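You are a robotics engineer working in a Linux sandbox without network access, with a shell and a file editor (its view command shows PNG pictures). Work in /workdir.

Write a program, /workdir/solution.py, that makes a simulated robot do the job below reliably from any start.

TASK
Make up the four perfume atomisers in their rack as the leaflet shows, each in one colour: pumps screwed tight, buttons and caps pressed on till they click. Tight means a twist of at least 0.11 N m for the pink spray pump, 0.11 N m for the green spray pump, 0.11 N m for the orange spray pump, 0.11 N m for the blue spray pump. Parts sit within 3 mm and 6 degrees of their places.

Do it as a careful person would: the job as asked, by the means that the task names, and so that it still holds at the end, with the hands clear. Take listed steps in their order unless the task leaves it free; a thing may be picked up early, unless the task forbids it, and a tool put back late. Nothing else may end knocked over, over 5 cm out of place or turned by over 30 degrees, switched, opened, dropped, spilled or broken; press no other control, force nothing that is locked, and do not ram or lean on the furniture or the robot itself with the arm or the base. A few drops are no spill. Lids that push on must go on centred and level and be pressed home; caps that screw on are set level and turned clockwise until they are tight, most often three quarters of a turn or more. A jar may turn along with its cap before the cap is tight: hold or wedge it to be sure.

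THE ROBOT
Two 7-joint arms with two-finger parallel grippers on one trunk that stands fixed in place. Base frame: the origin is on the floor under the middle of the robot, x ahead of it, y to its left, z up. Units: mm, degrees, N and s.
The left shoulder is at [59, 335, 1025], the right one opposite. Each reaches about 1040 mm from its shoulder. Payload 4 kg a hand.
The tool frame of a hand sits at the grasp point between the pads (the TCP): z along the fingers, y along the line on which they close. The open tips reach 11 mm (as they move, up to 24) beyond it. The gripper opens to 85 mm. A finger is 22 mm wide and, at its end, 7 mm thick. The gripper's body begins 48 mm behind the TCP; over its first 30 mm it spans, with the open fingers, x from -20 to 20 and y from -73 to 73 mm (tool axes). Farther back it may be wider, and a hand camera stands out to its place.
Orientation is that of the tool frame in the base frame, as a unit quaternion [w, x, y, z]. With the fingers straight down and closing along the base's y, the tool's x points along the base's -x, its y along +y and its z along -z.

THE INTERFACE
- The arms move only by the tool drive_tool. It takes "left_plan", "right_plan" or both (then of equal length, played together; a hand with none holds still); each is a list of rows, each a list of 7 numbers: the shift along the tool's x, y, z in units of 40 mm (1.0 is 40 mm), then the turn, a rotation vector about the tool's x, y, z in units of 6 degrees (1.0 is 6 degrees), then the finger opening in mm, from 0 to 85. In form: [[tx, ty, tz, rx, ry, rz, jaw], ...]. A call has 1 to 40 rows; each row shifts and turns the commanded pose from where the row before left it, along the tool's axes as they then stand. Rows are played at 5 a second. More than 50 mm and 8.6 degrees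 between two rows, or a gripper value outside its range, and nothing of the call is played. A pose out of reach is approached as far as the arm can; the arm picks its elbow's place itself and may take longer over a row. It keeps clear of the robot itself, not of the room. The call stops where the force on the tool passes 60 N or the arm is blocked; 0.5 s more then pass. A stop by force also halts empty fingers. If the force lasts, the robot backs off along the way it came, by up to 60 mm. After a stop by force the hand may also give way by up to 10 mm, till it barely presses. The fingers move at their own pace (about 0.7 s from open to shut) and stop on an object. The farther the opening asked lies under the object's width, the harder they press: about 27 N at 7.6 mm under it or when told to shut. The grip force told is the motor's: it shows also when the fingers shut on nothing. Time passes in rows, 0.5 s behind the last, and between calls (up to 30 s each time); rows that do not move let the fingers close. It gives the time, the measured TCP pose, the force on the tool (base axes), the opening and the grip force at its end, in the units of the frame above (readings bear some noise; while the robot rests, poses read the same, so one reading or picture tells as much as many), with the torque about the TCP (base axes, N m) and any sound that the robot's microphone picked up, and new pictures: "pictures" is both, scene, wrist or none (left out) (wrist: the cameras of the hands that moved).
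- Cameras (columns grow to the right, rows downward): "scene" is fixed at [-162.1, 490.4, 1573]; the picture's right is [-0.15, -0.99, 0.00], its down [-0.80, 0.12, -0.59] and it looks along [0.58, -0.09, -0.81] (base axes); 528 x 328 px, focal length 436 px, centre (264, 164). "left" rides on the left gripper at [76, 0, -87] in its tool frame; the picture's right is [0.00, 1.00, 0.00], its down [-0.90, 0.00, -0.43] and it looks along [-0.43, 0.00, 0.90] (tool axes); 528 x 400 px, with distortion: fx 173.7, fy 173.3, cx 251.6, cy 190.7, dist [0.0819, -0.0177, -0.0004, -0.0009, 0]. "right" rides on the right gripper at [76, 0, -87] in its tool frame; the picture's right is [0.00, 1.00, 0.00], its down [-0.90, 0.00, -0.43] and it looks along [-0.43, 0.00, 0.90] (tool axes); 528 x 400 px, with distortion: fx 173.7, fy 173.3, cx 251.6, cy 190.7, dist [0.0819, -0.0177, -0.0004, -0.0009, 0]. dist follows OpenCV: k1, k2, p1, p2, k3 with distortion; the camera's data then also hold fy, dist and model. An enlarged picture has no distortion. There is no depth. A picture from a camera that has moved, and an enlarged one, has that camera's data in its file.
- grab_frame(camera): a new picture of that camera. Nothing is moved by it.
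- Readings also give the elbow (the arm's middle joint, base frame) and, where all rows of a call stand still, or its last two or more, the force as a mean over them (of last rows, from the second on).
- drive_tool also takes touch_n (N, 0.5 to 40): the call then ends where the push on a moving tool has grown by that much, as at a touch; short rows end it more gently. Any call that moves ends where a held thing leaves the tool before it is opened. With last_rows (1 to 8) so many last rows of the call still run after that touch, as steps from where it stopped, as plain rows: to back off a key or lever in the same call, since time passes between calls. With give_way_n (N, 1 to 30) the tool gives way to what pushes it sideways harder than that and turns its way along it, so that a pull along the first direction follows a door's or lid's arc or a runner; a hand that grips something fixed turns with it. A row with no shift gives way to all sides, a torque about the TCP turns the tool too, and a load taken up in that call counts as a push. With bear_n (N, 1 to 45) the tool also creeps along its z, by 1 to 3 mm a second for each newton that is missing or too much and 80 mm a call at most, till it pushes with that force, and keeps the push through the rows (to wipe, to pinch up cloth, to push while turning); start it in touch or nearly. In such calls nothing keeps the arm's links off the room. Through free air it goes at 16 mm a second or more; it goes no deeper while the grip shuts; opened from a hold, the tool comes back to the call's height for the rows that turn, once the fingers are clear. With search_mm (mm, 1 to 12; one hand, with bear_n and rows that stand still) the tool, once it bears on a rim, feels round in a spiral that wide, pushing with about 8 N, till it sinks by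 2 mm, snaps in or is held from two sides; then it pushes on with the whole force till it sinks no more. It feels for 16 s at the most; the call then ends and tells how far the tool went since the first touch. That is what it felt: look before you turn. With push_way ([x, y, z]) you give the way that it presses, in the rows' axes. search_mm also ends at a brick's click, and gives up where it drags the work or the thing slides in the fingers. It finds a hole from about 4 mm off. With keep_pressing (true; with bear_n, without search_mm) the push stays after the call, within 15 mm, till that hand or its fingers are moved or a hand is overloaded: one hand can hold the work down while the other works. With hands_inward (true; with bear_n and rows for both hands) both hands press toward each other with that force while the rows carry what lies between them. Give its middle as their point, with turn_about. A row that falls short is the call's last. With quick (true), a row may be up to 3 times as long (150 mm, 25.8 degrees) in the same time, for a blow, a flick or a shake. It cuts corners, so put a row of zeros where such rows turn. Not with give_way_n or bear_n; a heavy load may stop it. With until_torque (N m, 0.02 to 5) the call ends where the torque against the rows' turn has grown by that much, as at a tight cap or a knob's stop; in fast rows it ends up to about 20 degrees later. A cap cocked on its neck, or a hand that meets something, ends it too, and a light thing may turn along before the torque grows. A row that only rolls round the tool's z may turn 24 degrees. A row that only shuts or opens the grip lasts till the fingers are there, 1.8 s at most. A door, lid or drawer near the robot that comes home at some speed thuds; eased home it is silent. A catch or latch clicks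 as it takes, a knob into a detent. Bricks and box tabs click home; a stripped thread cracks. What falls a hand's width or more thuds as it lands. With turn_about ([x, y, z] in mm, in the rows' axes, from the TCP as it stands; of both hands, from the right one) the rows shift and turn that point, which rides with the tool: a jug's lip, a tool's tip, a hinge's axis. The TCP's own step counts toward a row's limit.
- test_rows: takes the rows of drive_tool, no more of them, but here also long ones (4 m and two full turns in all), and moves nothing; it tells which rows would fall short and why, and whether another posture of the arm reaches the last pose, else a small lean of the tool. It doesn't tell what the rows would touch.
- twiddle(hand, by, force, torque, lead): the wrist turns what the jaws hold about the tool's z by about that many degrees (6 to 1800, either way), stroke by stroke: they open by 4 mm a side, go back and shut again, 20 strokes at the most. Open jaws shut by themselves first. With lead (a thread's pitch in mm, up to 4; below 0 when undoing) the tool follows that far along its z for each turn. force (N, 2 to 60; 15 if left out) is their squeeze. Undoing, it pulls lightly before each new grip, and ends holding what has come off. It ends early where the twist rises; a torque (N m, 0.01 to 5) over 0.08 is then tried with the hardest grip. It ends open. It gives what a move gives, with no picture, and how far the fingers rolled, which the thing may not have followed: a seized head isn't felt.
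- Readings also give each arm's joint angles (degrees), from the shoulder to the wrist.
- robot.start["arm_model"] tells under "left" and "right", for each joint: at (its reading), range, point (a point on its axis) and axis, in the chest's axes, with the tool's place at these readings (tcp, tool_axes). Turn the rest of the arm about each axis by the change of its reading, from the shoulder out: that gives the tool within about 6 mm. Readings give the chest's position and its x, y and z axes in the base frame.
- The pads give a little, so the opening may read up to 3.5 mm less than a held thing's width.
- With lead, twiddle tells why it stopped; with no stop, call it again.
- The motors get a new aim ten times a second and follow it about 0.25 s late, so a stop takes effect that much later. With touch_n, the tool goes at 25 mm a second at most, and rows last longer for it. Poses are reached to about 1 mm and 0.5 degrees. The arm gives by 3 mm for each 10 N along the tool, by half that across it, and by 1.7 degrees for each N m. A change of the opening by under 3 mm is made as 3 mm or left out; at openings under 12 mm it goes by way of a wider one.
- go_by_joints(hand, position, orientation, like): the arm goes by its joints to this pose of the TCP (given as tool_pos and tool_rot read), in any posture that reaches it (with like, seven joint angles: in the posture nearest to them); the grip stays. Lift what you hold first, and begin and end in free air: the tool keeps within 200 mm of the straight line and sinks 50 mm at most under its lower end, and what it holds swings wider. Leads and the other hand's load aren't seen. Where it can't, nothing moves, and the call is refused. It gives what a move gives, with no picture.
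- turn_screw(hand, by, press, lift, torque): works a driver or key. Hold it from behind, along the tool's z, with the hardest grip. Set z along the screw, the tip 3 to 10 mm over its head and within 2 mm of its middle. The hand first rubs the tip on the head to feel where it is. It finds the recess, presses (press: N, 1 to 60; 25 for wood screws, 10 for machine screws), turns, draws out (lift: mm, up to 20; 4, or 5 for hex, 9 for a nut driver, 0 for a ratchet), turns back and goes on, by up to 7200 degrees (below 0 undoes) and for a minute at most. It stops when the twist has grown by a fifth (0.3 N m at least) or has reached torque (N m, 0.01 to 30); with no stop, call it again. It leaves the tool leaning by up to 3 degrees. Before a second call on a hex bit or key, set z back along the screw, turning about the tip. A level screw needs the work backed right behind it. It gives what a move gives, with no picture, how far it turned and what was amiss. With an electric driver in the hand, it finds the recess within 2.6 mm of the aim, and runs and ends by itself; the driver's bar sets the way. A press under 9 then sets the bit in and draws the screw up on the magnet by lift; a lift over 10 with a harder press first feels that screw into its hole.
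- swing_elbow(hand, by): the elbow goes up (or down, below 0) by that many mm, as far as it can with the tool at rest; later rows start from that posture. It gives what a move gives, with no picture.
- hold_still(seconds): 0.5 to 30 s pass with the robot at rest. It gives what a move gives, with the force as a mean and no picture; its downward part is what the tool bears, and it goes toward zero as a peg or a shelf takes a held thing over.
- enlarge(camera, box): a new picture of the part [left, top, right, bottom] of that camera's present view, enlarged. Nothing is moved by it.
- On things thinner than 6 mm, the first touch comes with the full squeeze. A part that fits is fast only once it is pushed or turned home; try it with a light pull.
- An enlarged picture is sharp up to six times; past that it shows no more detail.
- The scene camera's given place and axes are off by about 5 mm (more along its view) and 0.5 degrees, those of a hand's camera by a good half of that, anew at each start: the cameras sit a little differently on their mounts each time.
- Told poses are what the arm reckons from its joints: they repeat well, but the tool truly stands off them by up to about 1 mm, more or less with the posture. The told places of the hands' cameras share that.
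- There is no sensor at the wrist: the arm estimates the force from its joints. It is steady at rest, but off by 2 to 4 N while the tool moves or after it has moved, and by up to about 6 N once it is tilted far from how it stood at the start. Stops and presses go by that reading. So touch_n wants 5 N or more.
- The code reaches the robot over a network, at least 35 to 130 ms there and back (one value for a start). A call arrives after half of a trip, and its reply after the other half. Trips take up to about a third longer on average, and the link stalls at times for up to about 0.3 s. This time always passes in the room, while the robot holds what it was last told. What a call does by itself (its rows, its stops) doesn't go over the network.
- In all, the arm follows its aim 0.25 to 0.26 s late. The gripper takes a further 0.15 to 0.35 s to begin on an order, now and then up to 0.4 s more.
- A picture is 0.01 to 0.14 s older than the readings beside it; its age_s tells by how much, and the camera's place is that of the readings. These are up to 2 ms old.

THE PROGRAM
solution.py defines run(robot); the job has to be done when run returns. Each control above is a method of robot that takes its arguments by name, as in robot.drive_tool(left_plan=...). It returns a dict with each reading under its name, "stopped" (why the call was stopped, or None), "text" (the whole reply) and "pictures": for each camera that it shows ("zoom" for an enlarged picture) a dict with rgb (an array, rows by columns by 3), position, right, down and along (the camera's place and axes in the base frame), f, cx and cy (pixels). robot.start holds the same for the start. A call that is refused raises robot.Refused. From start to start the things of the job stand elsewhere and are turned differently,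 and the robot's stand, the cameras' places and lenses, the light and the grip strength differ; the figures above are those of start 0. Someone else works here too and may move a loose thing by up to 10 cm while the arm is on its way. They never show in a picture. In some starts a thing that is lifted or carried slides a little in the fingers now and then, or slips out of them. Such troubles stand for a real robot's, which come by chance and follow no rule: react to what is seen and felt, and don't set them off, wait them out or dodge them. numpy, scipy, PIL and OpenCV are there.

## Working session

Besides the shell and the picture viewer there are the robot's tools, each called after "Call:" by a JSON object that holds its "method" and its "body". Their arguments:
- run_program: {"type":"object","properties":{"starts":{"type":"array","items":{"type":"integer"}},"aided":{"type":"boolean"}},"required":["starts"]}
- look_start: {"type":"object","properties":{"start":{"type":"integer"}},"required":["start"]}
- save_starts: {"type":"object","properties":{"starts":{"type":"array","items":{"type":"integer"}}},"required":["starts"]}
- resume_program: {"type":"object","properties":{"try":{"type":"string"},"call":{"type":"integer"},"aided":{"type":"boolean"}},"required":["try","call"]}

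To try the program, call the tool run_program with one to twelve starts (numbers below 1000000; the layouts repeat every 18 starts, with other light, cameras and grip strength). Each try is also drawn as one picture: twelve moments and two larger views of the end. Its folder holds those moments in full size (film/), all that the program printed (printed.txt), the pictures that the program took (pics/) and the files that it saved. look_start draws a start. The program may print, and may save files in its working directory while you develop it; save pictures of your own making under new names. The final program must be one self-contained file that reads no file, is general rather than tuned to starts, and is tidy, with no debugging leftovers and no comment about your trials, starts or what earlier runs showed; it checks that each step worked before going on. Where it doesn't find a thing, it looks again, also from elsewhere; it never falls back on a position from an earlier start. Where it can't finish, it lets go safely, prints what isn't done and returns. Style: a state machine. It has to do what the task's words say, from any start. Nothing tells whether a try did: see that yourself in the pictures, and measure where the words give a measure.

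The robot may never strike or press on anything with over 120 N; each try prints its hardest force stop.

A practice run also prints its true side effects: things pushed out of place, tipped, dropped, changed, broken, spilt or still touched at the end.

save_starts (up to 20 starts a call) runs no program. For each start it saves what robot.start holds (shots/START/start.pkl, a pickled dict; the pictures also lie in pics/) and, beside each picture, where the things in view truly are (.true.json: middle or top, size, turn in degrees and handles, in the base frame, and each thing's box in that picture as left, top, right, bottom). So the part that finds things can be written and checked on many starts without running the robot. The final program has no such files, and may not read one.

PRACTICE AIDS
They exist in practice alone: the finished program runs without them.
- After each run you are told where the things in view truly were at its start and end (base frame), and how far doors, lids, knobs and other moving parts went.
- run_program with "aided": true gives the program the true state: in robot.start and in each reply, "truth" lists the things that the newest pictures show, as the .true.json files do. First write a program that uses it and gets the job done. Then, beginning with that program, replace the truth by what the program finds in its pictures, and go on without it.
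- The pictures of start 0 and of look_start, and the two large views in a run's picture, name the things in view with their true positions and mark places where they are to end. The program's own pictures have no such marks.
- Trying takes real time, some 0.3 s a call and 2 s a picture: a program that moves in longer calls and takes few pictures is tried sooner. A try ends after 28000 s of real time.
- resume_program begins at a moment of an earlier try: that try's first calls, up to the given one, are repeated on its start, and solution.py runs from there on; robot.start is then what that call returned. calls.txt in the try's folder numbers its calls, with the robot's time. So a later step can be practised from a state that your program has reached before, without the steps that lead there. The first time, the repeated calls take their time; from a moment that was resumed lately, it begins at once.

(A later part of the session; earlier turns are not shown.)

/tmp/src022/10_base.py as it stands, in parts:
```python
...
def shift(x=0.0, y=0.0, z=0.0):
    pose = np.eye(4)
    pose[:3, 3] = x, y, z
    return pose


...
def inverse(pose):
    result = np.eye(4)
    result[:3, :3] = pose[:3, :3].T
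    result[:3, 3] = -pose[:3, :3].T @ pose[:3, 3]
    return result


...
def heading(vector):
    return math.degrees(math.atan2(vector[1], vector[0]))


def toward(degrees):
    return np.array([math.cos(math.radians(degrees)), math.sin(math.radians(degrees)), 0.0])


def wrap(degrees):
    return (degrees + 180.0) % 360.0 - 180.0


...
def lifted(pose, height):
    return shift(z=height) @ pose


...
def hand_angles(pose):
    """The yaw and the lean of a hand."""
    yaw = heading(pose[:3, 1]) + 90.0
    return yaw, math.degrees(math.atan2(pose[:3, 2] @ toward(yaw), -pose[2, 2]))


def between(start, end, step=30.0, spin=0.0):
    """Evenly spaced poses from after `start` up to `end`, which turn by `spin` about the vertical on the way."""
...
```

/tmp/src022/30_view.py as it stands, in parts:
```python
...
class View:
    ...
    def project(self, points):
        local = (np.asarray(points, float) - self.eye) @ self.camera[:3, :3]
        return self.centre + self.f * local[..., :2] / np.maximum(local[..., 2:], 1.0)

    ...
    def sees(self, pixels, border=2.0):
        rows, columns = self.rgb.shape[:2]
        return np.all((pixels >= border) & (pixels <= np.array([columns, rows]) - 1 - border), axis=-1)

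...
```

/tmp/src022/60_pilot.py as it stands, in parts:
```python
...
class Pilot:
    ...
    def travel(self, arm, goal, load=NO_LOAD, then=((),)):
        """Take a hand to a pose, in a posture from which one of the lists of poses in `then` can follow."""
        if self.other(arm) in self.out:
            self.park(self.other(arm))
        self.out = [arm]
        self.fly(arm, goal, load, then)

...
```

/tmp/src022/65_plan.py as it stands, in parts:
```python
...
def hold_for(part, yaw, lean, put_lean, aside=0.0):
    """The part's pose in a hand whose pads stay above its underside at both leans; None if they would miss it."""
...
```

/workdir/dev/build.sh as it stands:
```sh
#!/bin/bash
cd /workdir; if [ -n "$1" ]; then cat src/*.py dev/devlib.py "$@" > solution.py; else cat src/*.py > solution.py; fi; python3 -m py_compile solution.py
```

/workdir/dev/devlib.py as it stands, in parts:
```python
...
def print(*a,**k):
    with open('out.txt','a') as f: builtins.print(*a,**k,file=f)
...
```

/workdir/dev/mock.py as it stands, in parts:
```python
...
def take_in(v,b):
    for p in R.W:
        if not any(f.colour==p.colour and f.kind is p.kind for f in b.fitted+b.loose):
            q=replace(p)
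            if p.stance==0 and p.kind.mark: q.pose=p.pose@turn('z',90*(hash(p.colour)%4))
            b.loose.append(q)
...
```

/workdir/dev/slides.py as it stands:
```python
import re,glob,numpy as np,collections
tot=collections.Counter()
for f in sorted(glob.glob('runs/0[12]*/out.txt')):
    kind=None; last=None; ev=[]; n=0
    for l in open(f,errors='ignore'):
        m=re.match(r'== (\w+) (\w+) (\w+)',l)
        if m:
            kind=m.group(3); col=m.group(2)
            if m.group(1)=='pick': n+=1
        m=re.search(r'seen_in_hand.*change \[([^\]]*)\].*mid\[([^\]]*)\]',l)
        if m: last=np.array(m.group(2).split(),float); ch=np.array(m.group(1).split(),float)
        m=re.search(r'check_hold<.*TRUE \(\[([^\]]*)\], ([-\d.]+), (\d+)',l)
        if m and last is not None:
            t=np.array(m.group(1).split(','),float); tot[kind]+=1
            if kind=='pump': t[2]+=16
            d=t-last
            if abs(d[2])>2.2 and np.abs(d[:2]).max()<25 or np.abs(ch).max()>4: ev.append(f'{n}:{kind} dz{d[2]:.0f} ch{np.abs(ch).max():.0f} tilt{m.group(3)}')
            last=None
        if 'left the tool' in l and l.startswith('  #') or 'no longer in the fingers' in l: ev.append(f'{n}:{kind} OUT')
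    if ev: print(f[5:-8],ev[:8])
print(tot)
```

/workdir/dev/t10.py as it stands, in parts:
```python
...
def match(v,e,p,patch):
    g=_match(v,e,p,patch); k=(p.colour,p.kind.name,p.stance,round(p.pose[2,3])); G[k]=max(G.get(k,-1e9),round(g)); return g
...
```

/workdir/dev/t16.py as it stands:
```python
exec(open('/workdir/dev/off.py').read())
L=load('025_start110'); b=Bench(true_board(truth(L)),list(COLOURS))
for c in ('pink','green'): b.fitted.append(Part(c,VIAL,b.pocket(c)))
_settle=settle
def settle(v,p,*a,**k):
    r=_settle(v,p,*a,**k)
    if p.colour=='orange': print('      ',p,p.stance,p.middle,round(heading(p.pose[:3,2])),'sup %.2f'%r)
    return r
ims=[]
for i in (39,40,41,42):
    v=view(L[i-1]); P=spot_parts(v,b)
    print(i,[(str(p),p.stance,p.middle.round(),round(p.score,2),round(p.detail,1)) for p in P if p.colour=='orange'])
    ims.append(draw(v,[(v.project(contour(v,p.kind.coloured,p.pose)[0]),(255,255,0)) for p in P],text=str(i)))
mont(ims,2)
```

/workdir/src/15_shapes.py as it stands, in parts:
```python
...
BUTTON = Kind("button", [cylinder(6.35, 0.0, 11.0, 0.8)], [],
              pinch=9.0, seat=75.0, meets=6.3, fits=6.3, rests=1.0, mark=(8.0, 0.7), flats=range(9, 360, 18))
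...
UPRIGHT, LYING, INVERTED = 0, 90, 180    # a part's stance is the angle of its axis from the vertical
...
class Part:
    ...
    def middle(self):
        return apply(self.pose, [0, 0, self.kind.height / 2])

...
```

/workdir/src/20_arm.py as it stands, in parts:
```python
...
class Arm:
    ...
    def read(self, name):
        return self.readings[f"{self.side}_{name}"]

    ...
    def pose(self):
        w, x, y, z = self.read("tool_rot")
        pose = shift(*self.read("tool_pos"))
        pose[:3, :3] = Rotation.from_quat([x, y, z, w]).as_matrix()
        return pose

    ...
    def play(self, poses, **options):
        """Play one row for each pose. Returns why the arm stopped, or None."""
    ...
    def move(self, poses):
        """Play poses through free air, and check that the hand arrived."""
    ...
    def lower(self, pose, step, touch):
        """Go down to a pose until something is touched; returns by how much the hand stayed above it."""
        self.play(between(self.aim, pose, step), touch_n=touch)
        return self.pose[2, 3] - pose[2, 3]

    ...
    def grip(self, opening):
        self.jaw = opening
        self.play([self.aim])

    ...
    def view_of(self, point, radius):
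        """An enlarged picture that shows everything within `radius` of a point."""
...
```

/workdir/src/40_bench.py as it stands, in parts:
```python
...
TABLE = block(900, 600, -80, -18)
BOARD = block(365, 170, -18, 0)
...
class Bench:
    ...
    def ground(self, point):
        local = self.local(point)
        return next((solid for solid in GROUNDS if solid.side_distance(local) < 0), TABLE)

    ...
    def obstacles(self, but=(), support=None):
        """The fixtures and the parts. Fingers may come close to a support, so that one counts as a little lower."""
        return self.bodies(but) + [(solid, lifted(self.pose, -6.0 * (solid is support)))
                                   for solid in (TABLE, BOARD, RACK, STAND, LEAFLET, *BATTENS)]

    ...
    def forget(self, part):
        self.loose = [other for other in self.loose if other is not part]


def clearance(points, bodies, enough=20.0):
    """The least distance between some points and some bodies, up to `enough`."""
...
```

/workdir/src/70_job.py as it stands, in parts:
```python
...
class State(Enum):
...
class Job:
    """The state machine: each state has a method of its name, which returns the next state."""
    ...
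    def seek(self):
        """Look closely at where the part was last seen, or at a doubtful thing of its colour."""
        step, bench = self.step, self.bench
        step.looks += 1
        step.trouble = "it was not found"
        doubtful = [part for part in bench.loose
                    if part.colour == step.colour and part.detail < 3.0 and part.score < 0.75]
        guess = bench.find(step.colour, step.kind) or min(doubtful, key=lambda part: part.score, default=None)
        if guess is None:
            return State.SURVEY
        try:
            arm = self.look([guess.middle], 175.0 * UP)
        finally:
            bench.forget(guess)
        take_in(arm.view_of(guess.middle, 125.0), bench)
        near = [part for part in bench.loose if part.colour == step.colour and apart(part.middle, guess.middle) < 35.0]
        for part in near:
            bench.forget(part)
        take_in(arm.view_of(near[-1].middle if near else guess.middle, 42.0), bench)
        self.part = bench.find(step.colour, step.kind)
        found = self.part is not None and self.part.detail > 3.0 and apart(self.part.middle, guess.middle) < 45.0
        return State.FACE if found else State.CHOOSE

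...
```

View /workdir/dev/a.png

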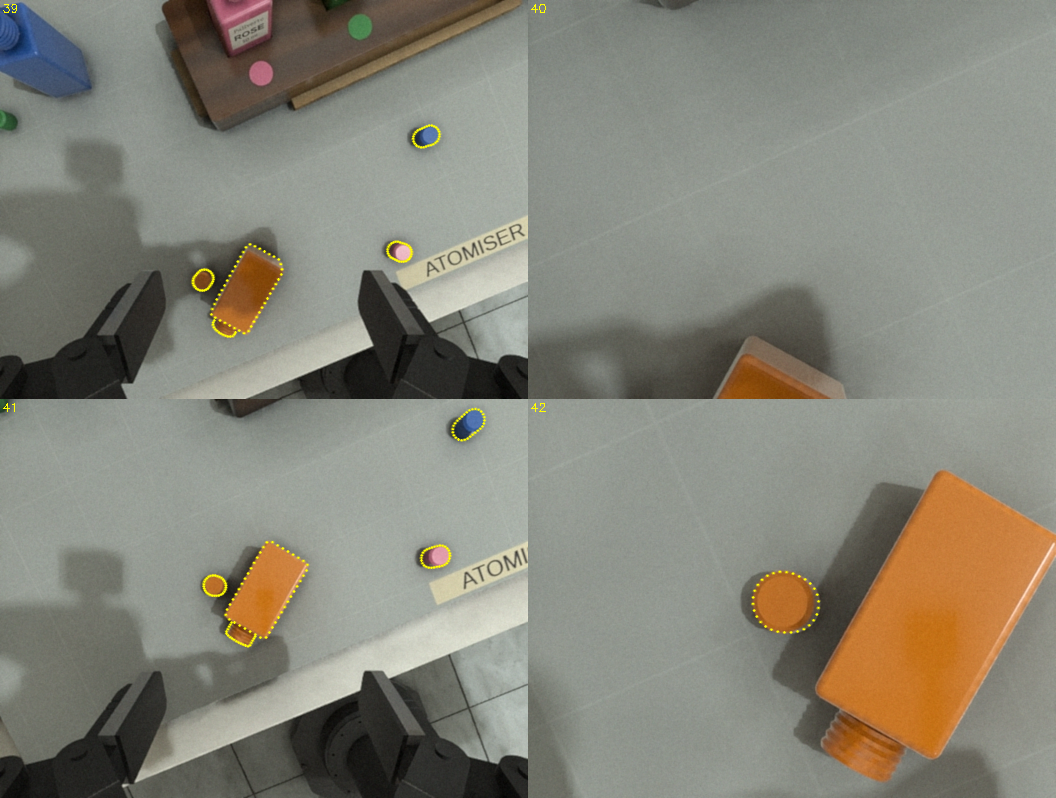

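```bash
cd /workdir; sed -i 's/for i in (39,40,41,42)/for i in (48,49,57,73)/' dev/t16.py; python3 dev/t16.py | cut -c1-220; sed -n '327,357p' runs/025_start110/out.txt | grep orange | cut -c1-170
```

```text
       orange pump 90 [575.91 126.87 770.5 ] -89 sup 0.21
       orange button 0 [587.77 138.83 763.5 ] -138 sup 0.70
       orange button 90 [587.99 139.1  764.35] 30 sup 0.53
       orange vial 90 [568.72 113.95 771.9 ] 127 sup 0.91
48 [('orange button', 0, array([588., 139., 763.]), np.float32(0.7), np.float64(1.8)), ('orange vial', 90, array([569., 114., 772.]), np.float64(0.86), np.float64(1.7))]
       orange button 0 [588.53 139.8  763.5 ] 174 sup 0.75
       orange button 90 [588.17 139.11 764.35] 77 sup 0.45
       orange vial 90 [568.7  114.05 771.9 ] 127 sup 0.77
49 [('orange vial', 90, array([569., 114., 772.]), np.float64(0.84), np.float64(5.0))]
       orange button 0 [590.74 142.15 763.5 ] 159 sup 0.75
       orange button 90 [590.57 141.41 764.35] 91 sup 0.31
       orange vial 90 [568.62 114.18 771.9 ] 126 sup 0.80
57 [('orange vial', 90, array([569., 114., 772.]), np.float64(0.86), np.float64(5.0))]
       orange vial 90 [568.57 113.84 771.9 ] 127 sup 0.79
73 [('orange vial', 90, array([569., 114., 772.]), np.float64(0.85), np.float64(5.0))]
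== survey orange vial t=200.7 wall=362
  #113 pic43 survey_orange_vial
  #115 pic44 survey_orange_vial
  #117 pic45 survey_orange_vial
  #120 pic46 survey_orange_vial
  #122 pic47 survey_orange_vial
      orange cap mid[ 537.97 -305.77  771.33] st0 yaw-0 top-5 sc0.91 d5.0 faced=False TRUE ([538.0, -306.0, 771.0], -17.0, 0)
      orange pump mid[ 705.58 -227.66  814.33] st0 yaw-0 top-147 sc1.06 d4.0 faced=False TRUE ([706.0, -228.0, 798.0], -90.0, 0)
      orange button mid[587.74 138.07 763.33] st0 yaw0 top-120 sc0.81 d4.9 faced=False TRUE ([588.0, 139.0, 763.0], -95.0, 0)
      orange vial mid[567.23 112.71 771.73] st90 yaw119 top128 sc0.68 d0.8 faced=False TRUE ([569.0, 114.0, 772.0], -53.0, 90)
```

View /workdir/dev/a.png

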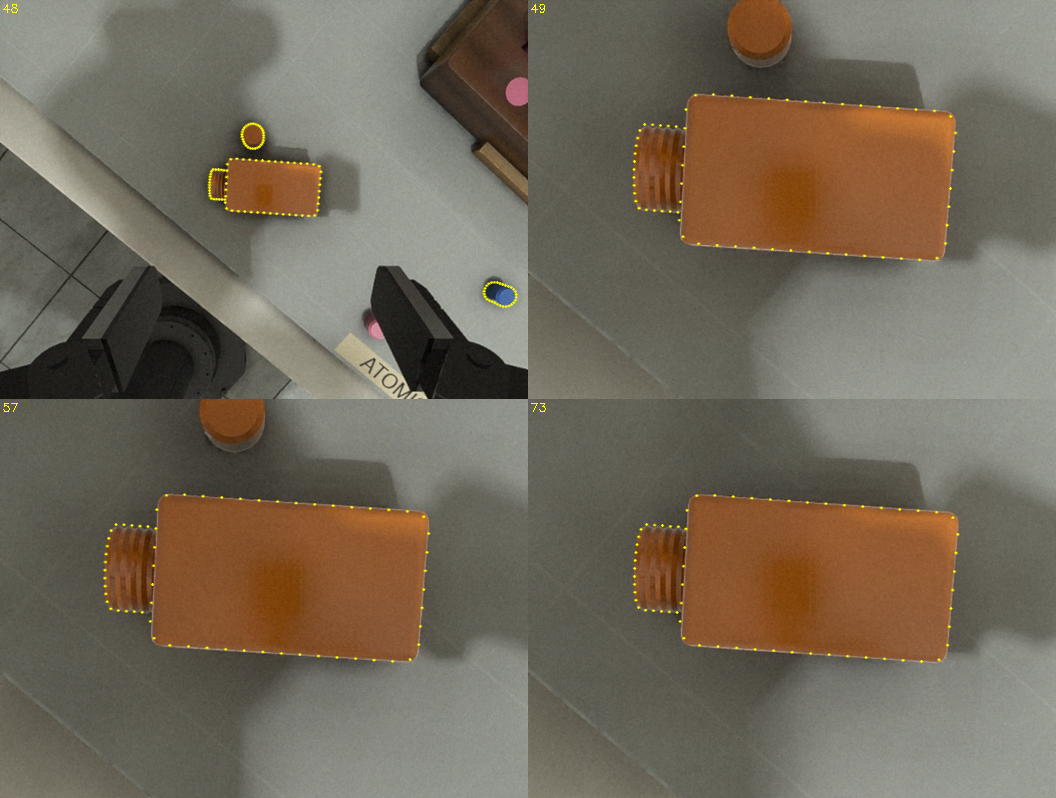

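```bash
cd /workdir; cat > /tmp/ed2.py <<'EOF'
def sub(path, old, new):
    s=open(path).read(); assert s.count(old)==1,(path,old,s.count(old)); open(path,'w').write(s.replace(old,new))
sub('src/70_job.py','''        for part in near:
            bench.forget(part)
        take_in(arm.view_of(near[-1].middle if near else guess.middle, 42.0), bench)
''','''        likeliest = max(near, key=lambda part: (part.kind is step.kind, part.score), default=guess)
        view = arm.view_of(likeliest.middle, 42.0)
        for part in near:
            if view.sees(view.project(np.vstack(part.clouds))).all():
                bench.forget(part)
        take_in(view, bench)
''')
EOF
python3 /tmp/ed2.py; cat dev/mock.py | sed -n 60,140p
```

```text
        return s.reply(text='heard: snap' if 'bear_n' in o else '')
    def hold_still(s,seconds): s.t+=seconds; return s.reply()
    def enlarge(s,**k): s.t+=.2; s.st['pic']+=1; return s.reply()
    def go_by_joints(s,hand,position,orientation,like):
        w,x,y,z=orientation; P=shift(*position); P[:3,:3]=Rotation.from_quat([x,y,z,w]).as_matrix()
        s.P[hand]=P; s.q[hand]=s.ch[hand].follow(like,[P,P])[0]; s.t+=8; s.st['swing'+('H' if s.held else '')]+=1
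        if s.held: s.held[1].pose=P@s.held[2]
        return s.reply()
class View:
    def __init__(s,p,arm=None):
        if arm: s.tool=arm.pose; s.eye=(arm.pose@CAMERA)[:3,3]
R=None; STATE=['']
def truep(part): return next(p for p in R.W if p.colour==part.colour and p.kind is part.kind)
def camera_offset(v): return np.zeros(3)
def guess_racks(v): return [(6,R.B)]
def slide_onto_edges(v,s,pose,*a): return pose
def fit(v,s,pose,*a,**k): return pose,1
def dot_colours(v,p): return list(COLOURS)
def colour_share(v,p): return 1
def contour(*a): return np.zeros((40,3)),None
def points_backward(v,p): return False
def locate_stack(v,parts,b): return np.eye(4),1
def seen_in_hand(v,k,h): return h,False
def take_in(v,b):
    for p in R.W:
        if not any(f.colour==p.colour and f.kind is p.kind for f in b.fitted+b.loose):
            q=replace(p)
            if p.stance==0 and p.kind.mark: q.pose=p.pose@turn('z',90*(hash(p.colour)%4))
            b.loose.append(q)
def find_mark(v,p,turns):
    d=wrap(heading(truep(p).pose[:3,0])-heading(p.pose[:3,0]))
    return d if turns and min(abs(wrap(d-t)) for t in turns)<5 else None
def wrapstate(n):
    f=getattr(Job,n)
    def g(self):
        STATE[0]=f'{n} {self.step.colour} {self.step.kind.name}'; t=R.t; c=time.time()
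        try: return f(self)
        finally:
            R.st[n]+=1; TT[n]+=R.t-t
            if VERB>1 or VERB and n=='pick' and self.transfer:
                x=self.transfer
                print('  ',STATE[0],round(R.t-t),f'cpu{time.time()-c:.1f}',x and n=='pick' and (x.arm.side,x.final,np.round(hand_angles(x.pick)),np.round(hand_angles(x.put)),x.opening,round(x.cost),self.bench.local(x.goal[:3,3]).round()))
    setattr(Job,n,g)
for st in State: wrapstate(st.name.lower())
if __name__=='__main__':
  for n in map(int,sys.argv[1:]):
    R=Robot(n); TT=Counter(); c=time.time()
    if os.environ.get('MESS'):
        rng=np.random.default_rng(n+int(os.environ['MESS'])*100); b=Bench(R.B)
        for p in [R.W[i] for i in rng.permutation(16)[:6]]:
            for _ in range(200):
                pt=b.under(p.middle+rng.uniform(30,100)*toward(rng.uniform(0,360)))
                st=90 if p.kind is PUMP else rng.choice([0,0,90] if p.kind is VIAL else [0,90,180])
                pose=resting(p.kind,st,pt,rng.uniform(0,360)); cl=apply(pose,p.kind.cloud)
                if all(b.ground(x) is BOARD for x in cl[::9]) and clearance(cl,[x for o in R.W if o is not p for x in o.bodies]+[(x,R.B) for x in(RACK,STAND,*BATTENS)])>12: p.pose=pose; break
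    try: run(R)
    except Exception: traceback.print_exc()
    print(n,'t',round(R.t),'cpu',round(time.time()-c),'margin',round(R.minm,1),R.whereM,'clear',round(R.minc,1),R.whereC,{k:v for k,v in R.st.items() if k in('swing','swingH','set_down','pic','recover','survey')})
    if VERB: print({k:round(v) for k,v in TT.items()})
```

```bash
cd /workdir; sed -i 's/^R=None; STATE/View.sees=lambda s,p,*a: np.ones(1,bool); View.project=lambda s,p: p\nR=None; STATE/' dev/mock.py; python3 dev/mock.py 3 | cut -c1-170; cat dev/btnyaw.py; ls runs | cut -d_ -f1 | uniq -c | tr '\n' ' '
```

```text
All four atomisers are made up.
3 t 1232 cpu 32 margin 9.5 ('face pink button', 'left', array([-27.,  27.,  34., 142., -17.,  -4., -23.])) clear 2.7 ('screw green pump', 'left') {'pic': 143, 'survey': 1
import re,sys,glob
rows=[]
for pat in sys.argv[1:]:
  for d in sorted(glob.glob(pat)):
    L=open(d+'/out.txt').read().splitlines()
    st=None; est=true=None; pick=None
    for l in L:
        m=re.match(r'== (\w+) (\w+) (\w+) t=',l)
        if m: st=m.groups()
        if not st or st[2]!='button': continue
        if l.startswith('   ->') and st[0]=='face':
            m=re.search(r'st(\S+) yaw(\S+) .*faced=(\w+) TRUE \(.*\], (\S+), (\S+)\)',l)
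            est=true=None
            if m and m[1]=='0': est,true=float(m[2]),float(m[4])
        if '[plan<' in l:
            m=re.search(r'pick\[\s*(\S+)\s+(\S+?)\s*\] put\[\s*(\S+)\s+(\S+?)\s*\]',l); pick=[float(x) for x in m.groups()]
        if '[check_hold' in l and true is not None and pick:
            m=re.search(r'TRUE \(.*\], (\S+), (\S+)\)',l)
            w=lambda a:(a+180)%360-180
            rel0=w(true-pick[0]); rel1=w(float(m[1])-pick[2])
            rows.append((rel0%90,rel0,w(rel1-rel0),pick[1],d[5:],st[1])); true=None
for r in sorted(rows): print('%3.0f %5.0f  ch %4.0f lean %3.0f %s %s'%r)
      1 002       1 003       1 004       6 005       1 006       3 007       1 008       2 009       3 010       2 011       1 012       2 013       2 014       4 015       8 016       1 017      12 018       1 019       3 020      12 021      12 022       4 023       1 024       4 025 
```

```bash
cd /workdir; cat > dev/btn2.py <<'EOF'
import re,sys,glob
w=lambda a:(a+180)%360-180
rows=[]
for d in sorted(glob.glob('runs/018_*')+glob.glob('runs/02[01]_*')):
    L=open(d+'/out.txt').read().splitlines()
    st=None; r={}
    for l in L:
        m=re.match(r'   board .*\] (\S+) ',l)
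        if m: board=float(m[1])
        m=re.match(r'== (\w+) (\w+) (\w+) t=',l)
        if m: st=m.groups()
        if not st or st[2]!='button': continue
        if l.startswith('   ->') and st[0]=='face':
            m=re.search(r'st(\S+) yaw(\S+) .*faced=(\w+) TRUE \(.*\], (\S+), (\S+)\)',l)
            r={'est':float(m[2]),'true':float(m[4])} if m and m[1]=='0' else {}
        if '[plan<' in l and r:
            m=re.search(r'pick\[\s*(\S+)\s+(\S+?)\s*\] put\[\s*(\S+)\s+(\S+?)\s*\]',l); r['pick']=[float(x) for x in m.groups()]
        if '[check_hold' in l and 'pick' in r:
            r['held']=float(re.search(r'TRUE \(.*\], (\S+), (\S+)\)',l)[1])
        if 'search_mm' in l: r['search']=1
        if l.startswith('   ->') and st[0]=='check' and 'held' in r:
            end=float(re.search(r'TRUE \(.*\], (\S+), (\S+)\)',l)[1]); b=round(board/45)*45
            rows.append((w(end-b),w(r['true']-r['est']),w(r['held']-b),r['pick'],r.get('search',0),d[5:],st[1])); r={}
import numpy as np
A=np.array([r[:3] for r in rows]); print(len(rows),A.std(0),np.corrcoef(A.T)[0])
from collections import Counter
print(sorted(Counter(A[:,0].round()).items()))
for r in sorted(rows,key=lambda r:-abs(r[0]))[:14]: print(r)
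EOF
python3 dev/btn2.py
```

```text
91 [16.42961149 16.37392875 16.40077401] [1.         0.99520806 0.99854146]
[(np.float64(-157.0), 1), (np.float64(-8.0), 1), (np.float64(-6.0), 1), (np.float64(-4.0), 2), (np.float64(-2.0), 4), (np.float64(-1.0), 9), (np.float64(0.0), 50), (np.float64(1.0), 19), (np.float64(2.0), 1), (np.float64(3.0), 2), (np.float64(4.0), 1)]
(-157.0, -157.0, -157.0, [225.0, 0.0, 45.0, -0.0], 0, '018_start18', 'green')
(-8.0, 0.0, -8.0, [33.0, 10.0, 120.0, 10.0], 0, '018_start27', 'pink')
(-6.0, 1.0, 0.0, [5.0, 20.0, -60.0, 20.0], 0, '018_start33', 'orange')
(-4.0, 0.0, -4.0, [60.0, 10.0, 15.0, 10.0], 1, '018_start18', 'blue')
(4.0, 0.0, 3.0, [-25.0, 20.0, 30.0, 20.0], 0, '018_start20', 'pink')
(-4.0, 0.0, -4.0, [128.0, 10.0, -36.0, 10.0], 0, '021_start28', 'orange')
(3.0, 1.0, 1.0, [268.0, 20.0, -63.0, 20.0], 0, '021_start22', 'orange')
(3.0, -1.0, 4.0, [-50.0, 10.0, 36.0, 10.0], 0, '021_start45', 'pink')
(2.0, 0.0, 1.0, [38.0, 20.0, -45.0, 20.0], 1, '021_start26', 'green')
(-2.0, -1.0, -1.0, [42.0, 10.0, 18.0, 10.0], 0, '021_start36', 'green')
(-2.0, 0.0, -1.0, [63.0, 10.0, 18.0, 10.0], 1, '021_start36', 'blue')
(-2.0, -2.0, -2.0, [100.0, 20.0, -63.0, 20.0], 0, '021_start50', 'green')
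(-2.0, 0.0, 0.0, [34.0, 10.0, -27.0, 10.0], 0, '021_start50', 'orange')
(1.0, 0.0, 0.0, [192.0, 10.0, 0.0, 10.0], 0, '018_start18', 'pink')
```

```bash
cd /workdir; for x in "021_start28 orange" "021_start45 pink" "018_start33 orange"; do set -- $x; echo "--- $x"; sed -n "/== pick $2 button/,/== check $2 button/p" runs/$1/out.txt | grep -v "pic[0-9]\|slide_onto\|colour_share\|\[fit<" | sed 's/ q \[[^]]*\]//; s/"stopped in row.*/STOP/' | cut -c1-215; done
```

```text
--- 021_start28 orange
== pick orange button t=953.7 wall=1570
    [plan<pick] right pick[128.  10.] put[-36.  10.] final=True open29 cost9 goal[ 489.69 -534.65  842.83] held[-2.03 -0.   27.49] cpu3.1
  #520 drive r n32 t=964.5 p [ 465.9 -450.7  801.2] e [ 0.05  0.13 -0.23] F [ 0.9 -0.3 -0.5] T [0.05 0.17 0.05] g 29.2 0.1  
    [settle<found_again] sup 0.90 orange button mid[ 466.1  -448.    763.33] st0 yaw29 top128 sc1.00 d4.9 faced=True TRUE ([464.0, -448.0, 763.0], 29.0, 0) 
  #522 drive r n1 t=965.4 p [ 467.8 -450.5  801.4] e [ 0.01 -0.27 -0.01] F [ 0.7 -0.1 -1. ] T [-0.03  0.23  0.07] g 29.2 0.1  
  #523 drive r n5 t=967.0 p [ 467.8 -449.9  785.3] e [0.01 0.33 0.04] F [ 0.8  0.  -2.2] T [0.05 0.36 0.13] g 29.2 0.0 {'touch_n': 9.0} 
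  #524 drive r n1 t=968.4 p [ 467.6 -449.8  785. ] e [-0.19  0.43 -0.26] F [ 1.  -0.1 -1.9] T [0.03 0.3  0.06] g 12.8 40.1  
  #525 drive r n3 t=969.5 p [ 467.5 -450.5  804.9] e [-0.27 -0.29 -0.37] F [ 0.5  0.  -2.5] T [ 0.12  0.25 -0.11] g 12.8 39.6  
== insert orange button t=969.5 wall=1594
  #526 drive r n27 t=975.5 p [ 450.9 -506.6  905.8] e [-0.34  0.36 -0.49] F [ 0.5  1.5 -2.5] T [-0.17  0.1  -0.1 ] g 12.8 39.8  
    [seen_in_hand<check_hold] change [0.42 0.09 0.07] rot[-0.  0.  0.] mid[ 453.11 -508.22  884.13] 
    [check_hold<insert] held[-2.    0.09 27.23] TRUE ([453.0, -508.0, 884.0], -139.0, 1) 
    [locate_stack<sight_pocket] sup 0.90 n2 top818.1 d[-0.74 -0.63  0.  ] r[-0.   0.   0.1] 
    [sight_pocket<insert] d[-0.74 -0.63  0.  ] 
  #529 drive r n7 t=977.9 p [ 486.4 -533.7  882.3] e [-0.35 -0.18 -0.03] F [ 0.3  0.  -1.7] T [0.05 0.23 0.12] g 12.8 39.5  
  #530 drive r n1 t=978.7 p [ 486.9 -533.7  880.7] e [-0.25 -0.26 -0.05] F [ 0.3  0.4 -1.7] T [-0.01  0.28  0.15] g 12.8 39.3  
  #531 drive r n1 t=979.4 p [ 487.1 -533.9  879.6] e [ 0.07 -0.55  0.3 ] F [ 0.3  0.7 -1.5] T [-0.12  0.23  0.14] g 12.8 39.7  
  #532 drive r n5 t=981.0 p [ 487.3 -533.   871.7] e [0.25 0.36 1.73] F [-0.3  0.2  1.9] T [-0.18  0.16  0.08] g 12.8 39.9 {'touch_n': 6.0} 
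    [feed<insert] True TRUE [([489.0, -535.0, 814.0], -115.0, 0), ([489.0, -534.0, 850.0], -139.0, 0)] 
== press orange button t=981.0 wall=1620
  #533 drive r n8 t=983.1 p [ 488.1 -533.9  870.5] e [ 1.05 -0.54  0.53] F [-2.6  2.2 13.8] T [-0.17  0.16  0.12] g 12.8 40.1 {'bear_n': 14.0, 'push_way': [-0.17369991676146213, 3.7098063811566704e-05, 0.98479862791
  #534 drive r n1 t=984.9 p [ 487.7 -533.9  869.4] e [-0.4  0.  -1.1] F [ 0.   0.6 -1.7] T [-0.12  0.08  0.22] g 28.8 0.1  
  #535 drive r n3 t=986.1 p [ 487.  -533.   897.2] e [-1.07  0.88 -8.25] F [ 0.4  0.9 -2.9] T [-0.15  0.04 -0.02] g 28.8 0.0  
  #536 hold_ r n0 t=987.1 p [ 486.7 -533.1  896.7] e [-1.37  0.78 -8.75] F [ 0.3  1.  -3. ] T [-0.21  0.02 -0.01] g 28.8 0.0 {'seconds': 0.5} 
  #537 drive r n1 t=987.9 p [ 488.3 -534.3  906.2] e [ 0.17 -0.37  0.66] F [-0.4  1.2 -2.3] T [-0.3   0.1  -0.23] g 28.8 0.0  
== check orange button t=987.9 wall=1637
--- 021_start45 pink
== pick pink button t=827.4 wall=1404
    [plan<pick] left pick[-50.  10.] put[36. 10.] final=True open29 cost4 goal[478.81 544.16 842.06] held[-2.03  0.   27.49] cpu0.7
  #456 drive l n17 t=832.5 p [393.2 571.9 800.6] e [ 0.54 -0.21 -0.03] F [-0.2  0.2 -0.4] T [ 0.   -0.09 -0.02] g 29.2 0.0  
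    [settle<found_again] sup 0.83 pink button mid[393.51 569.75 762.56] st0 yaw-131 top123 sc0.85 d4.9 faced=True TRUE ([395.0, 570.0, 763.0], -132.0, 0) 
  #458 drive l n1 t=833.4 p [392.1 573.1 800.7] e [0.32 1.18 0.05] F [-0.9 -0.6 -0.7] T [ 0.07 -0.28  0.2 ] g 29.2 0.0  
  #459 drive l n5 t=834.9 p [392.4 573.  784.5] e [ 0.62  1.09 -0.01] F [ 0.   0.7 -0.1] T [-0.2  -0.22  0.09] g 29.2 0.0 {'touch_n': 9.0} 
  #460 drive l n1 t=836.1 p [392.4 572.9 784.5] e [ 0.62  0.99 -0.01] F [ 0.   0.6 -0.1] T [-0.19 -0.2   0.09] g 12.8 42.0  
  #461 drive l n3 t=837.2 p [392.2 572.8 804.4] e [ 0.4   0.9  -0.12] F [-0.3  1.1 -0.5] T [-0.08 -0.12 -0.15] g 12.8 41.5  
== insert pink button t=837.2 wall=1415
  #462 drive l n17 t=841.2 p [440.1 516.  905.9] e [0.19 0.25 0.14] F [-1.7  0.2  0.1] T [-0.17 -0.07 -0.24] g 12.8 41.6  
    [seen_in_hand<check_hold] change [ 0.59 -0.09  0.11] rot[-0.  0.  0.] mid[443.11 518.32 883.97] 
    [check_hold<insert] held[-1.09 -0.09 27.67] TRUE ([444.0, 518.0, 885.0], -41.0, 0) 
    [locate_stack<sight_pocket] sup 0.80 n2 top817.4 d[1.01 0.26 0.  ] r[ 0.   -0.    0.02] 
    [sight_pocket<insert] d[1.01 0.26 0.  ] 
  #465 drive l n8 t=843.6 p [477.6 543.1 882.1] e [0.69 0.94 0.31] F [-0.3  0.9  0. ] T [-0.12 -0.14  0.28] g 12.8 41.5  
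  #466 drive l n1 t=844.4 p [476.7 541.8 880.7] e [0.63 0.62 0.45] F [0.9 1.1 0.9] T [-0.23  0.22 -0.02] g 12.8 41.9  
  #467 drive l n1 t=845.1 p [476.4 541.6 879. ] e [0.24 0.11 0.23] F [-0.2  1.4 -0.4] T [-0.31  0.04  0.23] g 12.8 42.0  
  #468 drive l n5 t=846.7 p [477.1 541.8 870.7] e [0.93 0.31 1.17] F [-1.6  1.2  3.1] T [-0.08 -0.13  0.12] g 12.8 41.6 {'touch_n': 6.0} 
    [feed<insert] True TRUE [([480.0, 544.0, 814.0], -18.0, 0), ([481.0, 544.0, 850.0], -41.0, 0)] 
== press pink button t=846.7 wall=1430
  #469 drive l n8 t=848.8 p [477.6 542.2 869.3] e [ 1.43  0.71 -0.23] F [-2.8  0.1 13.8] T [-0.28 -0.15  0.05] g 12.8 41.6 {'bear_n': 14.0, 'push_way': [-0.17365179536660763, 2.690732104236773e-05, 0.984807114739709
  #470 drive l n1 t=850.4 p [478.1 542.3 869.5] e [0.5 0.1 0.2] F [-1.9  2.2 -0.3] T [-0.23 -0.34  0.  ] g 28.8 0.0  
  #471 drive l n3 t=851.5 p [476.6 542.3 896.3] e [-1.06  0.11 -8.01] F [-0.3  2.8  1. ] T [-0.44 -0.27 -0.21] g 28.8 0.1  
  #472 hold_ l n0 t=852.6 p [476.7 542.3 896.1] e [-0.96  0.11 -8.21] F [-0.3  2.8  1.3] T [-0.43 -0.27 -0.22] g 28.8 0.2 {'seconds': 0.5} 
  #473 drive l n1 t=853.4 p [478.2 542.6 904.9] e [0.59 0.36 0.56] F [-0.3  2.   0.4] T [-0.31  0.01 -0.18] g 28.8 0.1  
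== check pink button t=853.4 wall=1441
--- 018_start33 orange
== pick orange button t=1166.8 wall=2616
    [plan<pick] left pick[ 5. 20.] put[-60.  20.] final=True open29 cost4 goal[723.49 -30.7  841.97] held[-4.04 -0.   27.11] 
  #602 drive l n10 t=1170.2 p [600.6 352.3 801.6] e [-0.37 -0.18  0.9 ] F [-1.3  1.   0.4] T [-0.33 -0.13  0.2 ] g 29.6 0.1  
    [settle<found_again] sup 0.70 orange button mid[606.   353.08 762.47] st0 yaw-25 top-164 sc1.00 d5.0 faced=True TRUE ([606.0, 353.0, 763.0], -24.0, 0) 
  #604 drive l n1 t=1171.3 p [600.6 352.2 802. ] e [ 0.05 -0.34  1.34] F [-1.4  0.8  0.2] T [-0.31 -0.11  0.25] g 29.6 0.2  
  #605 drive l n5 t=1172.9 p [600.6 352.2 785. ] e [ 0.1  -0.33  1.17] F [-1.6 -0.3  0.4] T [-0.12 -0.25  0.28] g 29.6 0.1 {'touch_n': 9.0} 
  #606 drive l n1 t=1174.2 p [600.5 352.3 785.1] e [-0.   -0.23  1.27] F [-1.7 -0.4  0.7] T [-0.1  -0.25  0.28] g 12.8 23.1  
  #607 drive l n3 t=1175.4 p [599.7 351.8 805.5] e [-0.76 -0.73  1.68] F [-1.1 -0.1 -0.2] T [-0.16 -0.18  0.19] g 12.8 23.4  
== insert orange button t=1175.4 wall=2628
  #608 drive l n17 t=1179.5 p [697.8  12.8 906.7] e [-0.21 -0.14  0.34] F [-1.2 -0.9  0.2] T [ 0.14 -0.14  0.25] g 12.8 23.5  
    [seen_in_hand<check_hold] change [-2.71 -0.2   3.74] rot[-0. -0.  0.] mid[700.     9.25 879.61] 
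    [check_hold<insert] held[-7.11 -0.2  32.07] TRUE ([700.0, 8.0, 885.0], -90.0, 0) 
    [locate_stack<sight_pocket] sup 0.92 n2 top817.3 d[ 0.26 -0.82  0.  ] r[ 0.   -0.   -0.09] 
    [sight_pocket<insert] d[ 0.26 -0.82  0.  ] 
  #611 drive l n8 t=1182.3 p [721.5 -27.8 887.1] e [0.04 0.1  0.21] F [ 0.  -0.8 -0.1] T [ 0.12 -0.02  0.23] g 12.8 23.7  
  #612 drive l n1 t=1183.2 p [721.4 -28.2 885.5] e [-0.04 -0.13  0.15] F [-0.1 -0.6  0.1] T [ 0.14 -0.04  0.26] g 12.8 23.5  
  #613 drive l n1 t=1184.0 p [721.5 -28.1 884.1] e [-0.07 -0.2   0.27] F [-0.4 -0.2  0.3] T [ 0.06 -0.07  0.22] g 12.8 24.4  
  #614 drive l n5 t=1185.6 p [721.4 -28.4 876.3] e [-0.16 -0.53  1.74] F [-0.9 -1.4  2.9] T [ 0.09 -0.13  0.32] g 12.8 23.9 {'touch_n': 6.0} 
    [feed<insert] True TRUE [([723.0, -32.0, 814.0], -82.0, 0), ([724.0, -33.0, 855.0], -90.0, 0)] 
== press orange button t=1185.6 wall=2644
  #615 drive l n8 t=1187.9 p [722.7 -30.4 872.4] e [ 1.14 -2.53 -2.16] F [-2.1 -2.5 11.4] T [-0.02 -0.31  0.35] g 12.8 23.7 {'bear_n': 14.0, 'push_way': [-0.34201634631913097, -2.995456268813512e-05, 0.9396940022971
  #616 drive l n8 t=1190.1 p [723.5 -30.1 866.7] e [ 0.8  0.3 -5.7] F [-3.8  0.2 20.9] T [ 0.05 -0.04  0.33] g 12.8 24.3 {'bear_n': 22.0, 'push_way': [-0.35085314534186846, 0.0017729254670938166, 0.9364288158418694]
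  #617 drive l n8 t=1192.4 p [723.8 -30.4 866.5] e [ 0.3 -0.3 -0.2] F [-6.6  1.4 29.7] T [0.11 0.03 0.32] g 12.8 24.1 {'bear_n': 30.0, 'push_way': [-0.35814772742032014, 0.003982372059054218, 0.9336564389840856]} 
  #618 drive l n8 t=1194.6 p [724.3 -30.6 866.5] e [ 0.5 -0.2  0. ] F [-8.8  2.9 36.1] T [0.12 0.16 0.28] g 12.8 23.8 {'bear_n': 36.0, 'push_way': [-0.3632066180815442, 0.00710279962686311, 0.9316815458187564]} 
  #619 drive l n1 t=1196.7 p [723.8 -29.8 866.7] e [-0.5  0.8  0.2] F [-0.9 -0.4  0.1] T [ 0.1  -0.01  0.25] g 28.8 0.1  
  #620 drive l n3 t=1197.9 p [721.4 -28.2 867.2] e [ -2.87   2.38 -34.32] F [-0.1 -1.3 -1.3] T [ 0.18 -0.06  0.29] g 28.8 0.1  
  #621 hold_ l n0 t=1199.1 p [721.4 -28.1 867.3] e [ -2.87   2.48 -34.22] F [-0.2 -1.4 -1.2] T [ 0.2  -0.05  0.29] g 28.8 0.0 {'seconds': 0.5} 
  #622 drive l n2 t=1200.1 p [725.  -31.  901.5] e [ 0.68 -0.4  -0.  ] F [-0.7 -1.4 -2.6] T [ 0.12 -0.11  0.28] g 28.8 0.1  
== check orange button t=1200.1 wall=2674
```

```bash
cd /workdir; ls -t dev | head -60 | tr '\n' ' '; echo; for r in 019 020 024; do ls -d runs/${r}_* | head -1; tail -n 25 $(ls -d runs/${r}_* | head -1)/solution.py | cut -c1-170; done; python3 dev/slides.py 'runs/021_*' 2>&1 | tail -12 | cut -c1-160
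```

```text
btn2.py mock.py a.png t16.py t15.py t10.py t14.py t13.py full.py t12.py held_ds.py slides.py t11.py t9.py un.py vials.py pm.py t8.py t7.py t6.py t5.py t4.py mockall.sh t2.py t3.py t1.py held_stat.py facet.py btnyaw.py roll.py held_show.py seg.sh noz4.py pumpyaw.py feed.py snap.py turnbtn.py noz3.py noz2.py yaw.py devlib.py hold.py ph2.py ph.py sup.py ins2.py ins.py lab.py scr.py off.py hand.py e6.py e5.py e4.py e3.py e2.py elib.py e1.py rect.py dims.py 
runs/019_start27
    def show(tagg,r):
        t=robot.grab_frame(camera=side)
        T={x['name']:x for x in t.get('truth',[])}.get('pink spray button')
        builtins.print(tagg,pose(r)[:3,3],'yaw %.1f'%hand_angles(pose(r))[0],r[side+'_ft_force'],r[side+'_finger_gap'],T and (T['centre'],T['yaw'],T['tilt']))
    r=robot.start; show('start',r); aim=pose(r)
    def go(p,jaw,**o):
        nonlocal aim
        rows=[]
        for q in p:
            s=inverse(aim)@q; m=np.r_[s[:3,3],rotation_vector(s)]
            rows.append([*(m/ROW_UNITS).tolist(),jaw]); aim=q
        return robot.drive_tool(**{side+'_plan':rows},**o)
    base=aim
    show('grip',go([aim],0.0))
    show('lift',go(between(aim,lifted(aim,20),8),0.0))
    show('down',go(between(aim,base,8),0.0))
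    show('open',go([aim],29.0))
    for dy,dz in ((0,0),(2,0),(-2,0),(0,0),(2,1),(-2,1),(2,-1),(-2,-1),(3,0),(-3,0)):
        go([lifted(base,dz)@shift(y=dy)],29.0)
        show(f'grip dy{dy} dz{dz}',go([aim],0.0))
        show('open',go([aim],29.0))
    show('grip',go([aim],0.0))
    show('lift',go(between(aim,lifted(aim,80),20),0.0))
    for a in (87,-87,87,-87):
        show('turn',go(between(aim,turned_about(aim[:3,3],a,aim),30,a),0.0))
runs/020_start0
    job.pilot.travel(arm,lifted(pick,25)); 
    pick=lifted(pick,1.0)
    arm.line(pick,5)
    def true():
        t=robot.grab_frame(camera=arm.side)
        T={x['name']:x for x in t.get('truth',[])}.get(f'{part.colour} spray button')
        return T['yaw']
    axis=part.middle
    def rel(): return wrap(true()-hand_angles(arm.pose)[0])
    now=rel()
    start=DEV.get('start',0)
    for target in np.arange(start,start+DEV.get('span',96),4.0):
        d=wrap(target-now)
        while abs(d)>0.5:
            s=float(np.clip(d,-30,30)); d-=s
            arm.grip(0.0)
            up=lifted(pick,3); tu=turned_about(axis,s,up)
            arm.play([up]+between(up,tu,30,s)+[lifted(tu,-3)]*2)
            arm.grip(29.0)
            arm.play(between(arm.aim,pick,30,-s))
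        a=rel()
        for dy in (3,-3)*3+(0,):
            arm.play([pick@shift(y=dy)]); arm.grip(0.0); arm.grip(29.0)
        now=rel()
        builtins.print('target %.0f: %.1f -> %.1f  (%+.0f) F%s'%(target,a,now,wrap(now-a),arm.read('ft_force')))
runs/024_start110
import numpy as np
def run(robot):
    r=robot.enlarge(camera='left',box=[0,0,528,400])
    for k in ('left_tool_pos','left_tool_rot','left_finger_gap','left_grasp_force','left_ft_force'): print(k,r[k])
    print(robot.start['text'][:1500])
    for t in r['truth']:
        if t['name']=='orange perfume vial': print(t)
018_start33 ['13:button dz5 ch4 tilt0']
018_start34 ['5:pump dz2 ch1 tilt0', '9:button dz6 ch5 tilt0', '10:button dz2 ch1 tilt90', '11:button dz6 ch5 tilt14']
021_start24 ['1:vial dz6 ch0 tilt0', '2:vial dz6 ch0 tilt0', '2:vial dz5 ch0 tilt0', '3:vial dz6 ch0 tilt0', '3:vial dz5 ch0 tilt0', '4:vial dz6 ch0 tilt0', '12
021_start25 ['6:pump dz3 ch1 tilt3', '6:pump dz3 ch0 tilt2']
021_start26 ['12:button dz2 ch1 tilt15']
021_start50 ['1:vial dz-2 ch1 tilt0', '3:vial dz-3 ch0 tilt1']
023_start107 ['3:vial dz-3 ch0 tilt0']
023_start108 ['3:vial dz-3 ch0 tilt0']
023_start109 ['4:vial dz-2 ch0 tilt0']
023_start110 ['4:vial OUT', '5:vial dz-3 ch2 tilt1']
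025_start110 ['3:vial OUT']
Counter({'vial': 177, 'button': 152, 'cap': 139, 'pump': 131})
```

```bash
cd /workdir; for d in runs/020_*; do echo $d; grep target $d/printed.txt | awk '{printf "%s>%s ", $3,$5}'; echo; done; python3 dev/btnyaw.py 'runs/021_*' | awk '{r=$2; printf "%s:%s(l%s) ", r,$4,$6}' | tr ' ' '\n' | sort -n | tr '\n' ' '
```

```text
runs/020_start0
-1.2>-3.0 3.8>7.7 7.7>7.7 11.9>7.9 15.8>10.8 20.0>27.9 24.0>29.1 28.0>28.0 31.8>28.8 35.9>36.9 39.8>43.8 43.8>42.8 48.8>43.8 51.8>44.8 54.8>57.7 60.0>63.0 64.1>64.1 68.1>64.0 72.0>72.8 77.0>80.0 80.0>80.9 82.9>79.8 87.9>80.8 91.8>96.8 
runs/020_start2
1.1>4.9 3.7>7.7 7.7>8.7 11.7>7.7 16.8>10.7 19.7>27.6 23.9>27.0 27.9>27.8 33.0>27.9 35.8>35.7 39.8>43.8 43.8>44.8 47.9>44.8 51.7>44.7 55.8>60.7 60.2>63.7 63.7>63.6 67.8>64.7 71.7>68.7 76.1>80.0 80.0>81.0 83.7>79.7 87.7>80.5 91.9>96.8 
runs/020_start9
-0.6>-2.7 4.0>8.4 8.4>7.4 12.5>8.4 16.1>9.1 20.1>26.4 24.4>27.5 28.0>27.5 32.0>28.4 36.1>35.1 40.1>44.0 44.0>44.0 48.0>43.4 52.0>47.5 56.4>63.3 60.4>64.5 64.5>64.1 67.1>64.1 72.1>69.0 76.0>80.0 80.0>80.0 83.1>79.1 88.4>82.3 91.4>95.3 
-170:-1(l10) -154:0(l10) -154:1(l20) -153:0(l10) -136:0(l20) -136:1(l20) -135:0(l10) -117:-1(l20) -117:0(l10) -117:0(l10) -117:0(l10) -117:0(l30) -116:0(l10) -100:0(l20) -99:-4(l10) -99:0(l20) -99:0(l20) -98:-1(l20) -82:0(l10) -82:5(l10) -81:0(l10) -81:0(l10) -64:0(l10) -64:0(l10) -63:-1(l10) -63:0(l10) -63:0(l10) -63:0(l10) -63:0(l20) -63:0(l20) -63:0(l20) -63:0(l30) -62:-1(l10) -62:0(l20) -46:1(l20) -45:0(l10) -45:1(l10) -45:1(l20) -44:-1(l30) -29:0(l20) -27:-1(l20) -26:0(l20) -26:0(l20) 26:1(l10) 62:1(l10) 97:0(l20) 117:0(l10) 171:1(l10) 
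```

```bash
cd /workdir; cat dev/facet.py | head -30; cat dev/devlib.py
```

```text
def run(robot):
    job=Job(robot)
    state=State.FIND_RACK
    while state is not State.CHOOSE:
        state=getattr(job,state.name.lower())()
    cands=[p for p in job.bench.loose if p.kind is BUTTON and p.stance==UPRIGHT and job.bench.ground(p.middle) is BOARD]
    def room(p): return clearance(p.middle[None]+[0,0,15],[b for b in job.bench.obstacles([p]) if b[0] not in (BOARD,TABLE)],90)
    p=max(cands,key=room); builtins.print(p,room(p))
    job.step=next(s for s in job.steps if s.kind is BUTTON and s.colour==p.colour)
    job.seek(); part=job.part
    arm=job.pilot.out[0]
    yaw=heading(part.middle-arm.chain.shoulder)
    pick=part.pose@inverse(hold_for(part,yaw,10,10))
    arm.jaw=29.0
    job.pilot.travel(arm,lifted(pick,25)); 
    pick=lifted(pick,1.0)
    arm.line(pick,5)
    def true():
        t=robot.grab_frame(camera=arm.side)
        T={x['name']:x for x in t.get('truth',[])}.get(f'{part.colour} spray button')
        return T['yaw']
    axis=part.middle
    def rel(): return wrap(true()-hand_angles(arm.pose)[0])
    now=rel()
    start=DEV.get('start',0)
    for target in np.arange(start,start+DEV.get('span',96),4.0):
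        d=wrap(target-now)
        while abs(d)>0.5:
            s=float(np.clip(d,-30,30)); d-=s
            arm.grip(0.0)

# ======== dev only
import builtins, pickle, time, traceback
np.set_printoptions(precision=2, suppress=True, linewidth=200)
LOG=[]; DEV={'tag':'','truth':None,'n':0}
def print(*a,**k):
    with open('out.txt','a') as f: builtins.print(*a,**k,file=f)
def tag(t): DEV['tag']=t
_call=Arm.call
def _devcall(self,control,**a):
    t0=time.time()
    r=_call(self,control,**a); DEV['n']+=1
    if r.get('truth'): DEV['truth']=r['truth']
    if control=='enlarge':
        p=dict(r['pictures']['zoom']); p.pop('rgb')
        LOG.append(dict(pic=p,n=DEV['n'],tag=DEV['tag'],side=self.side,tool=self.pose,gap=self.gap,err=self.camera_error.copy(),truth=r.get('truth'),joints=self.joints))
        print(f"  #{DEV['n']} pic{len(LOG)} {DEV['tag']}")
    else:
        e=inverse(self.aim)@self.pose
        opt={k:v for k,v in a.items() if not k.endswith('_plan') and k not in('position','orientation','like','hand')}
        n=len(a.get(self.side+'_plan',[]))
        lines=[l for l in r['text'].splitlines() if not l.startswith(('left_','right_','chest','t:','left joints','right joints'))]
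        print(f"  #{DEV['n']} {control[:5]} {self.side[0]} n{n} t={r.get('t')} p",self.pose[:3,3],'e',self.pose[:3,3]-self.aim[:3,3],'F',np.array(self.read('ft_force')),'T',np.array(self.read('ft_torque')),'g',self.gap,self.read('grasp_force'),'q',self.joints.round().astype(int),opt or '',lines or '')
    return r
Arm.call=_devcall
def dump(): pickle.dump(LOG,open('log.pkl','wb'))
def truth_of(robot):
    return {t['name']:t for t in robot.start.get('truth',[])}
def true_board(T):
    po=np.array(T['orange spray pump']['centre']); a=T['orange spray pump']['yaw']
    c=apply(shift(*po)@turn('z',a),[-178,-20,0]); l=turn('z',-a)[:3,:3]@c
    l[0]=round(l[0]/50)*50; l[1]=686+round((l[1]-686)/50)*50; l[2]=758
    return turn('z',a)@shift(*l)
```

```bash
cd /workdir; cat > dev/gripx.py <<'EOF'
def run(robot):
    job=Job(robot)
    state=State.FIND_RACK
    while state is not State.CHOOSE:
        state=getattr(job,state.name.lower())()
    cands=[p for p in job.bench.loose if p.kind is BUTTON and p.stance==UPRIGHT and job.bench.ground(p.middle) is BOARD]
    def room(p): return clearance(p.middle[None]+[0,0,15],[b for b in job.bench.obstacles([p]) if b[0] not in (BOARD,TABLE)],90)
    p=max(cands,key=room)
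    job.step=next(s for s in job.steps if s.kind is BUTTON and s.colour==p.colour)
    job.seek(); part=job.part
    arm=job.pilot.out[0]
    radial=heading(part.middle-arm.chain.shoulder)
    def T(): return {x['name']:x for x in DEV['truth']}.get(f'{part.colour} spray button')
    rng=np.random.default_rng(int(abs(part.middle[0])))
    first=True; out=open('grips.txt','w'); drift=0
    for i in range(75):
        t=T()
        if t['tilt']>10: builtins.print('tipped',i); break
        ty=t['yaw']
        yaw=min((ty+f for f in BUTTON.flats),key=lambda y:abs(wrap(y-radial)))+rng.uniform(-1,1)
        lean=10 if i%2 else 20
        dy=rng.uniform(0.3,2.5)*(-1 if drift>0 else 1); drift+=dy; dx=rng.uniform(-1.5,1.5)
        pick=part.pose@inverse(hold_for(part,yaw,lean,lean))
        pick=shift(*(dx*toward(yaw)+dy*toward(yaw+90)))@pick
        arm.jaw=29.0
        if first: job.pilot.travel(arm,lifted(pick,25)); arm.view_of(part.middle,30); first=False
        arm.move(between(arm.aim,lifted(pick,6),10,wrap(yaw-hand_angles(arm.aim)[0]))+[lifted(pick,3),pick,pick])
        style='ABC'[i%3]
        y0=T()['yaw']; h0=hand_angles(arm.pose)[0]
        miss=(part.middle-arm.pose[:3,3])@toward(yaw+90)
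        if style!='A': arm.grip({'B':17.0,'C':13.5}[style])
        y1=T()['yaw']
        arm.grip(0.0); y2=T()['yaw']
        part.pose=shift(*(-miss*toward(yaw+90)))@part.pose
        arm.play([lifted(pick,8),lifted(pick,16)]); y3=T()['yaw']; h3=hand_angles(arm.pose)[0]
        arm.play([lifted(pick,8),lifted(pick,2),pick]); arm.grip(29.0)
        builtins.print(style,lean,'%.1f %.1f %.1f %.1f %.1f %.1f'%(wrap(y0-h0),miss,dx,wrap(y1-y0),wrap(y2-y0),wrap(y3-h3-y0+h0)),file=out,flush=True)
EOF
bash dev/build.sh dev/gripx.py
```

```text
(no output)
```

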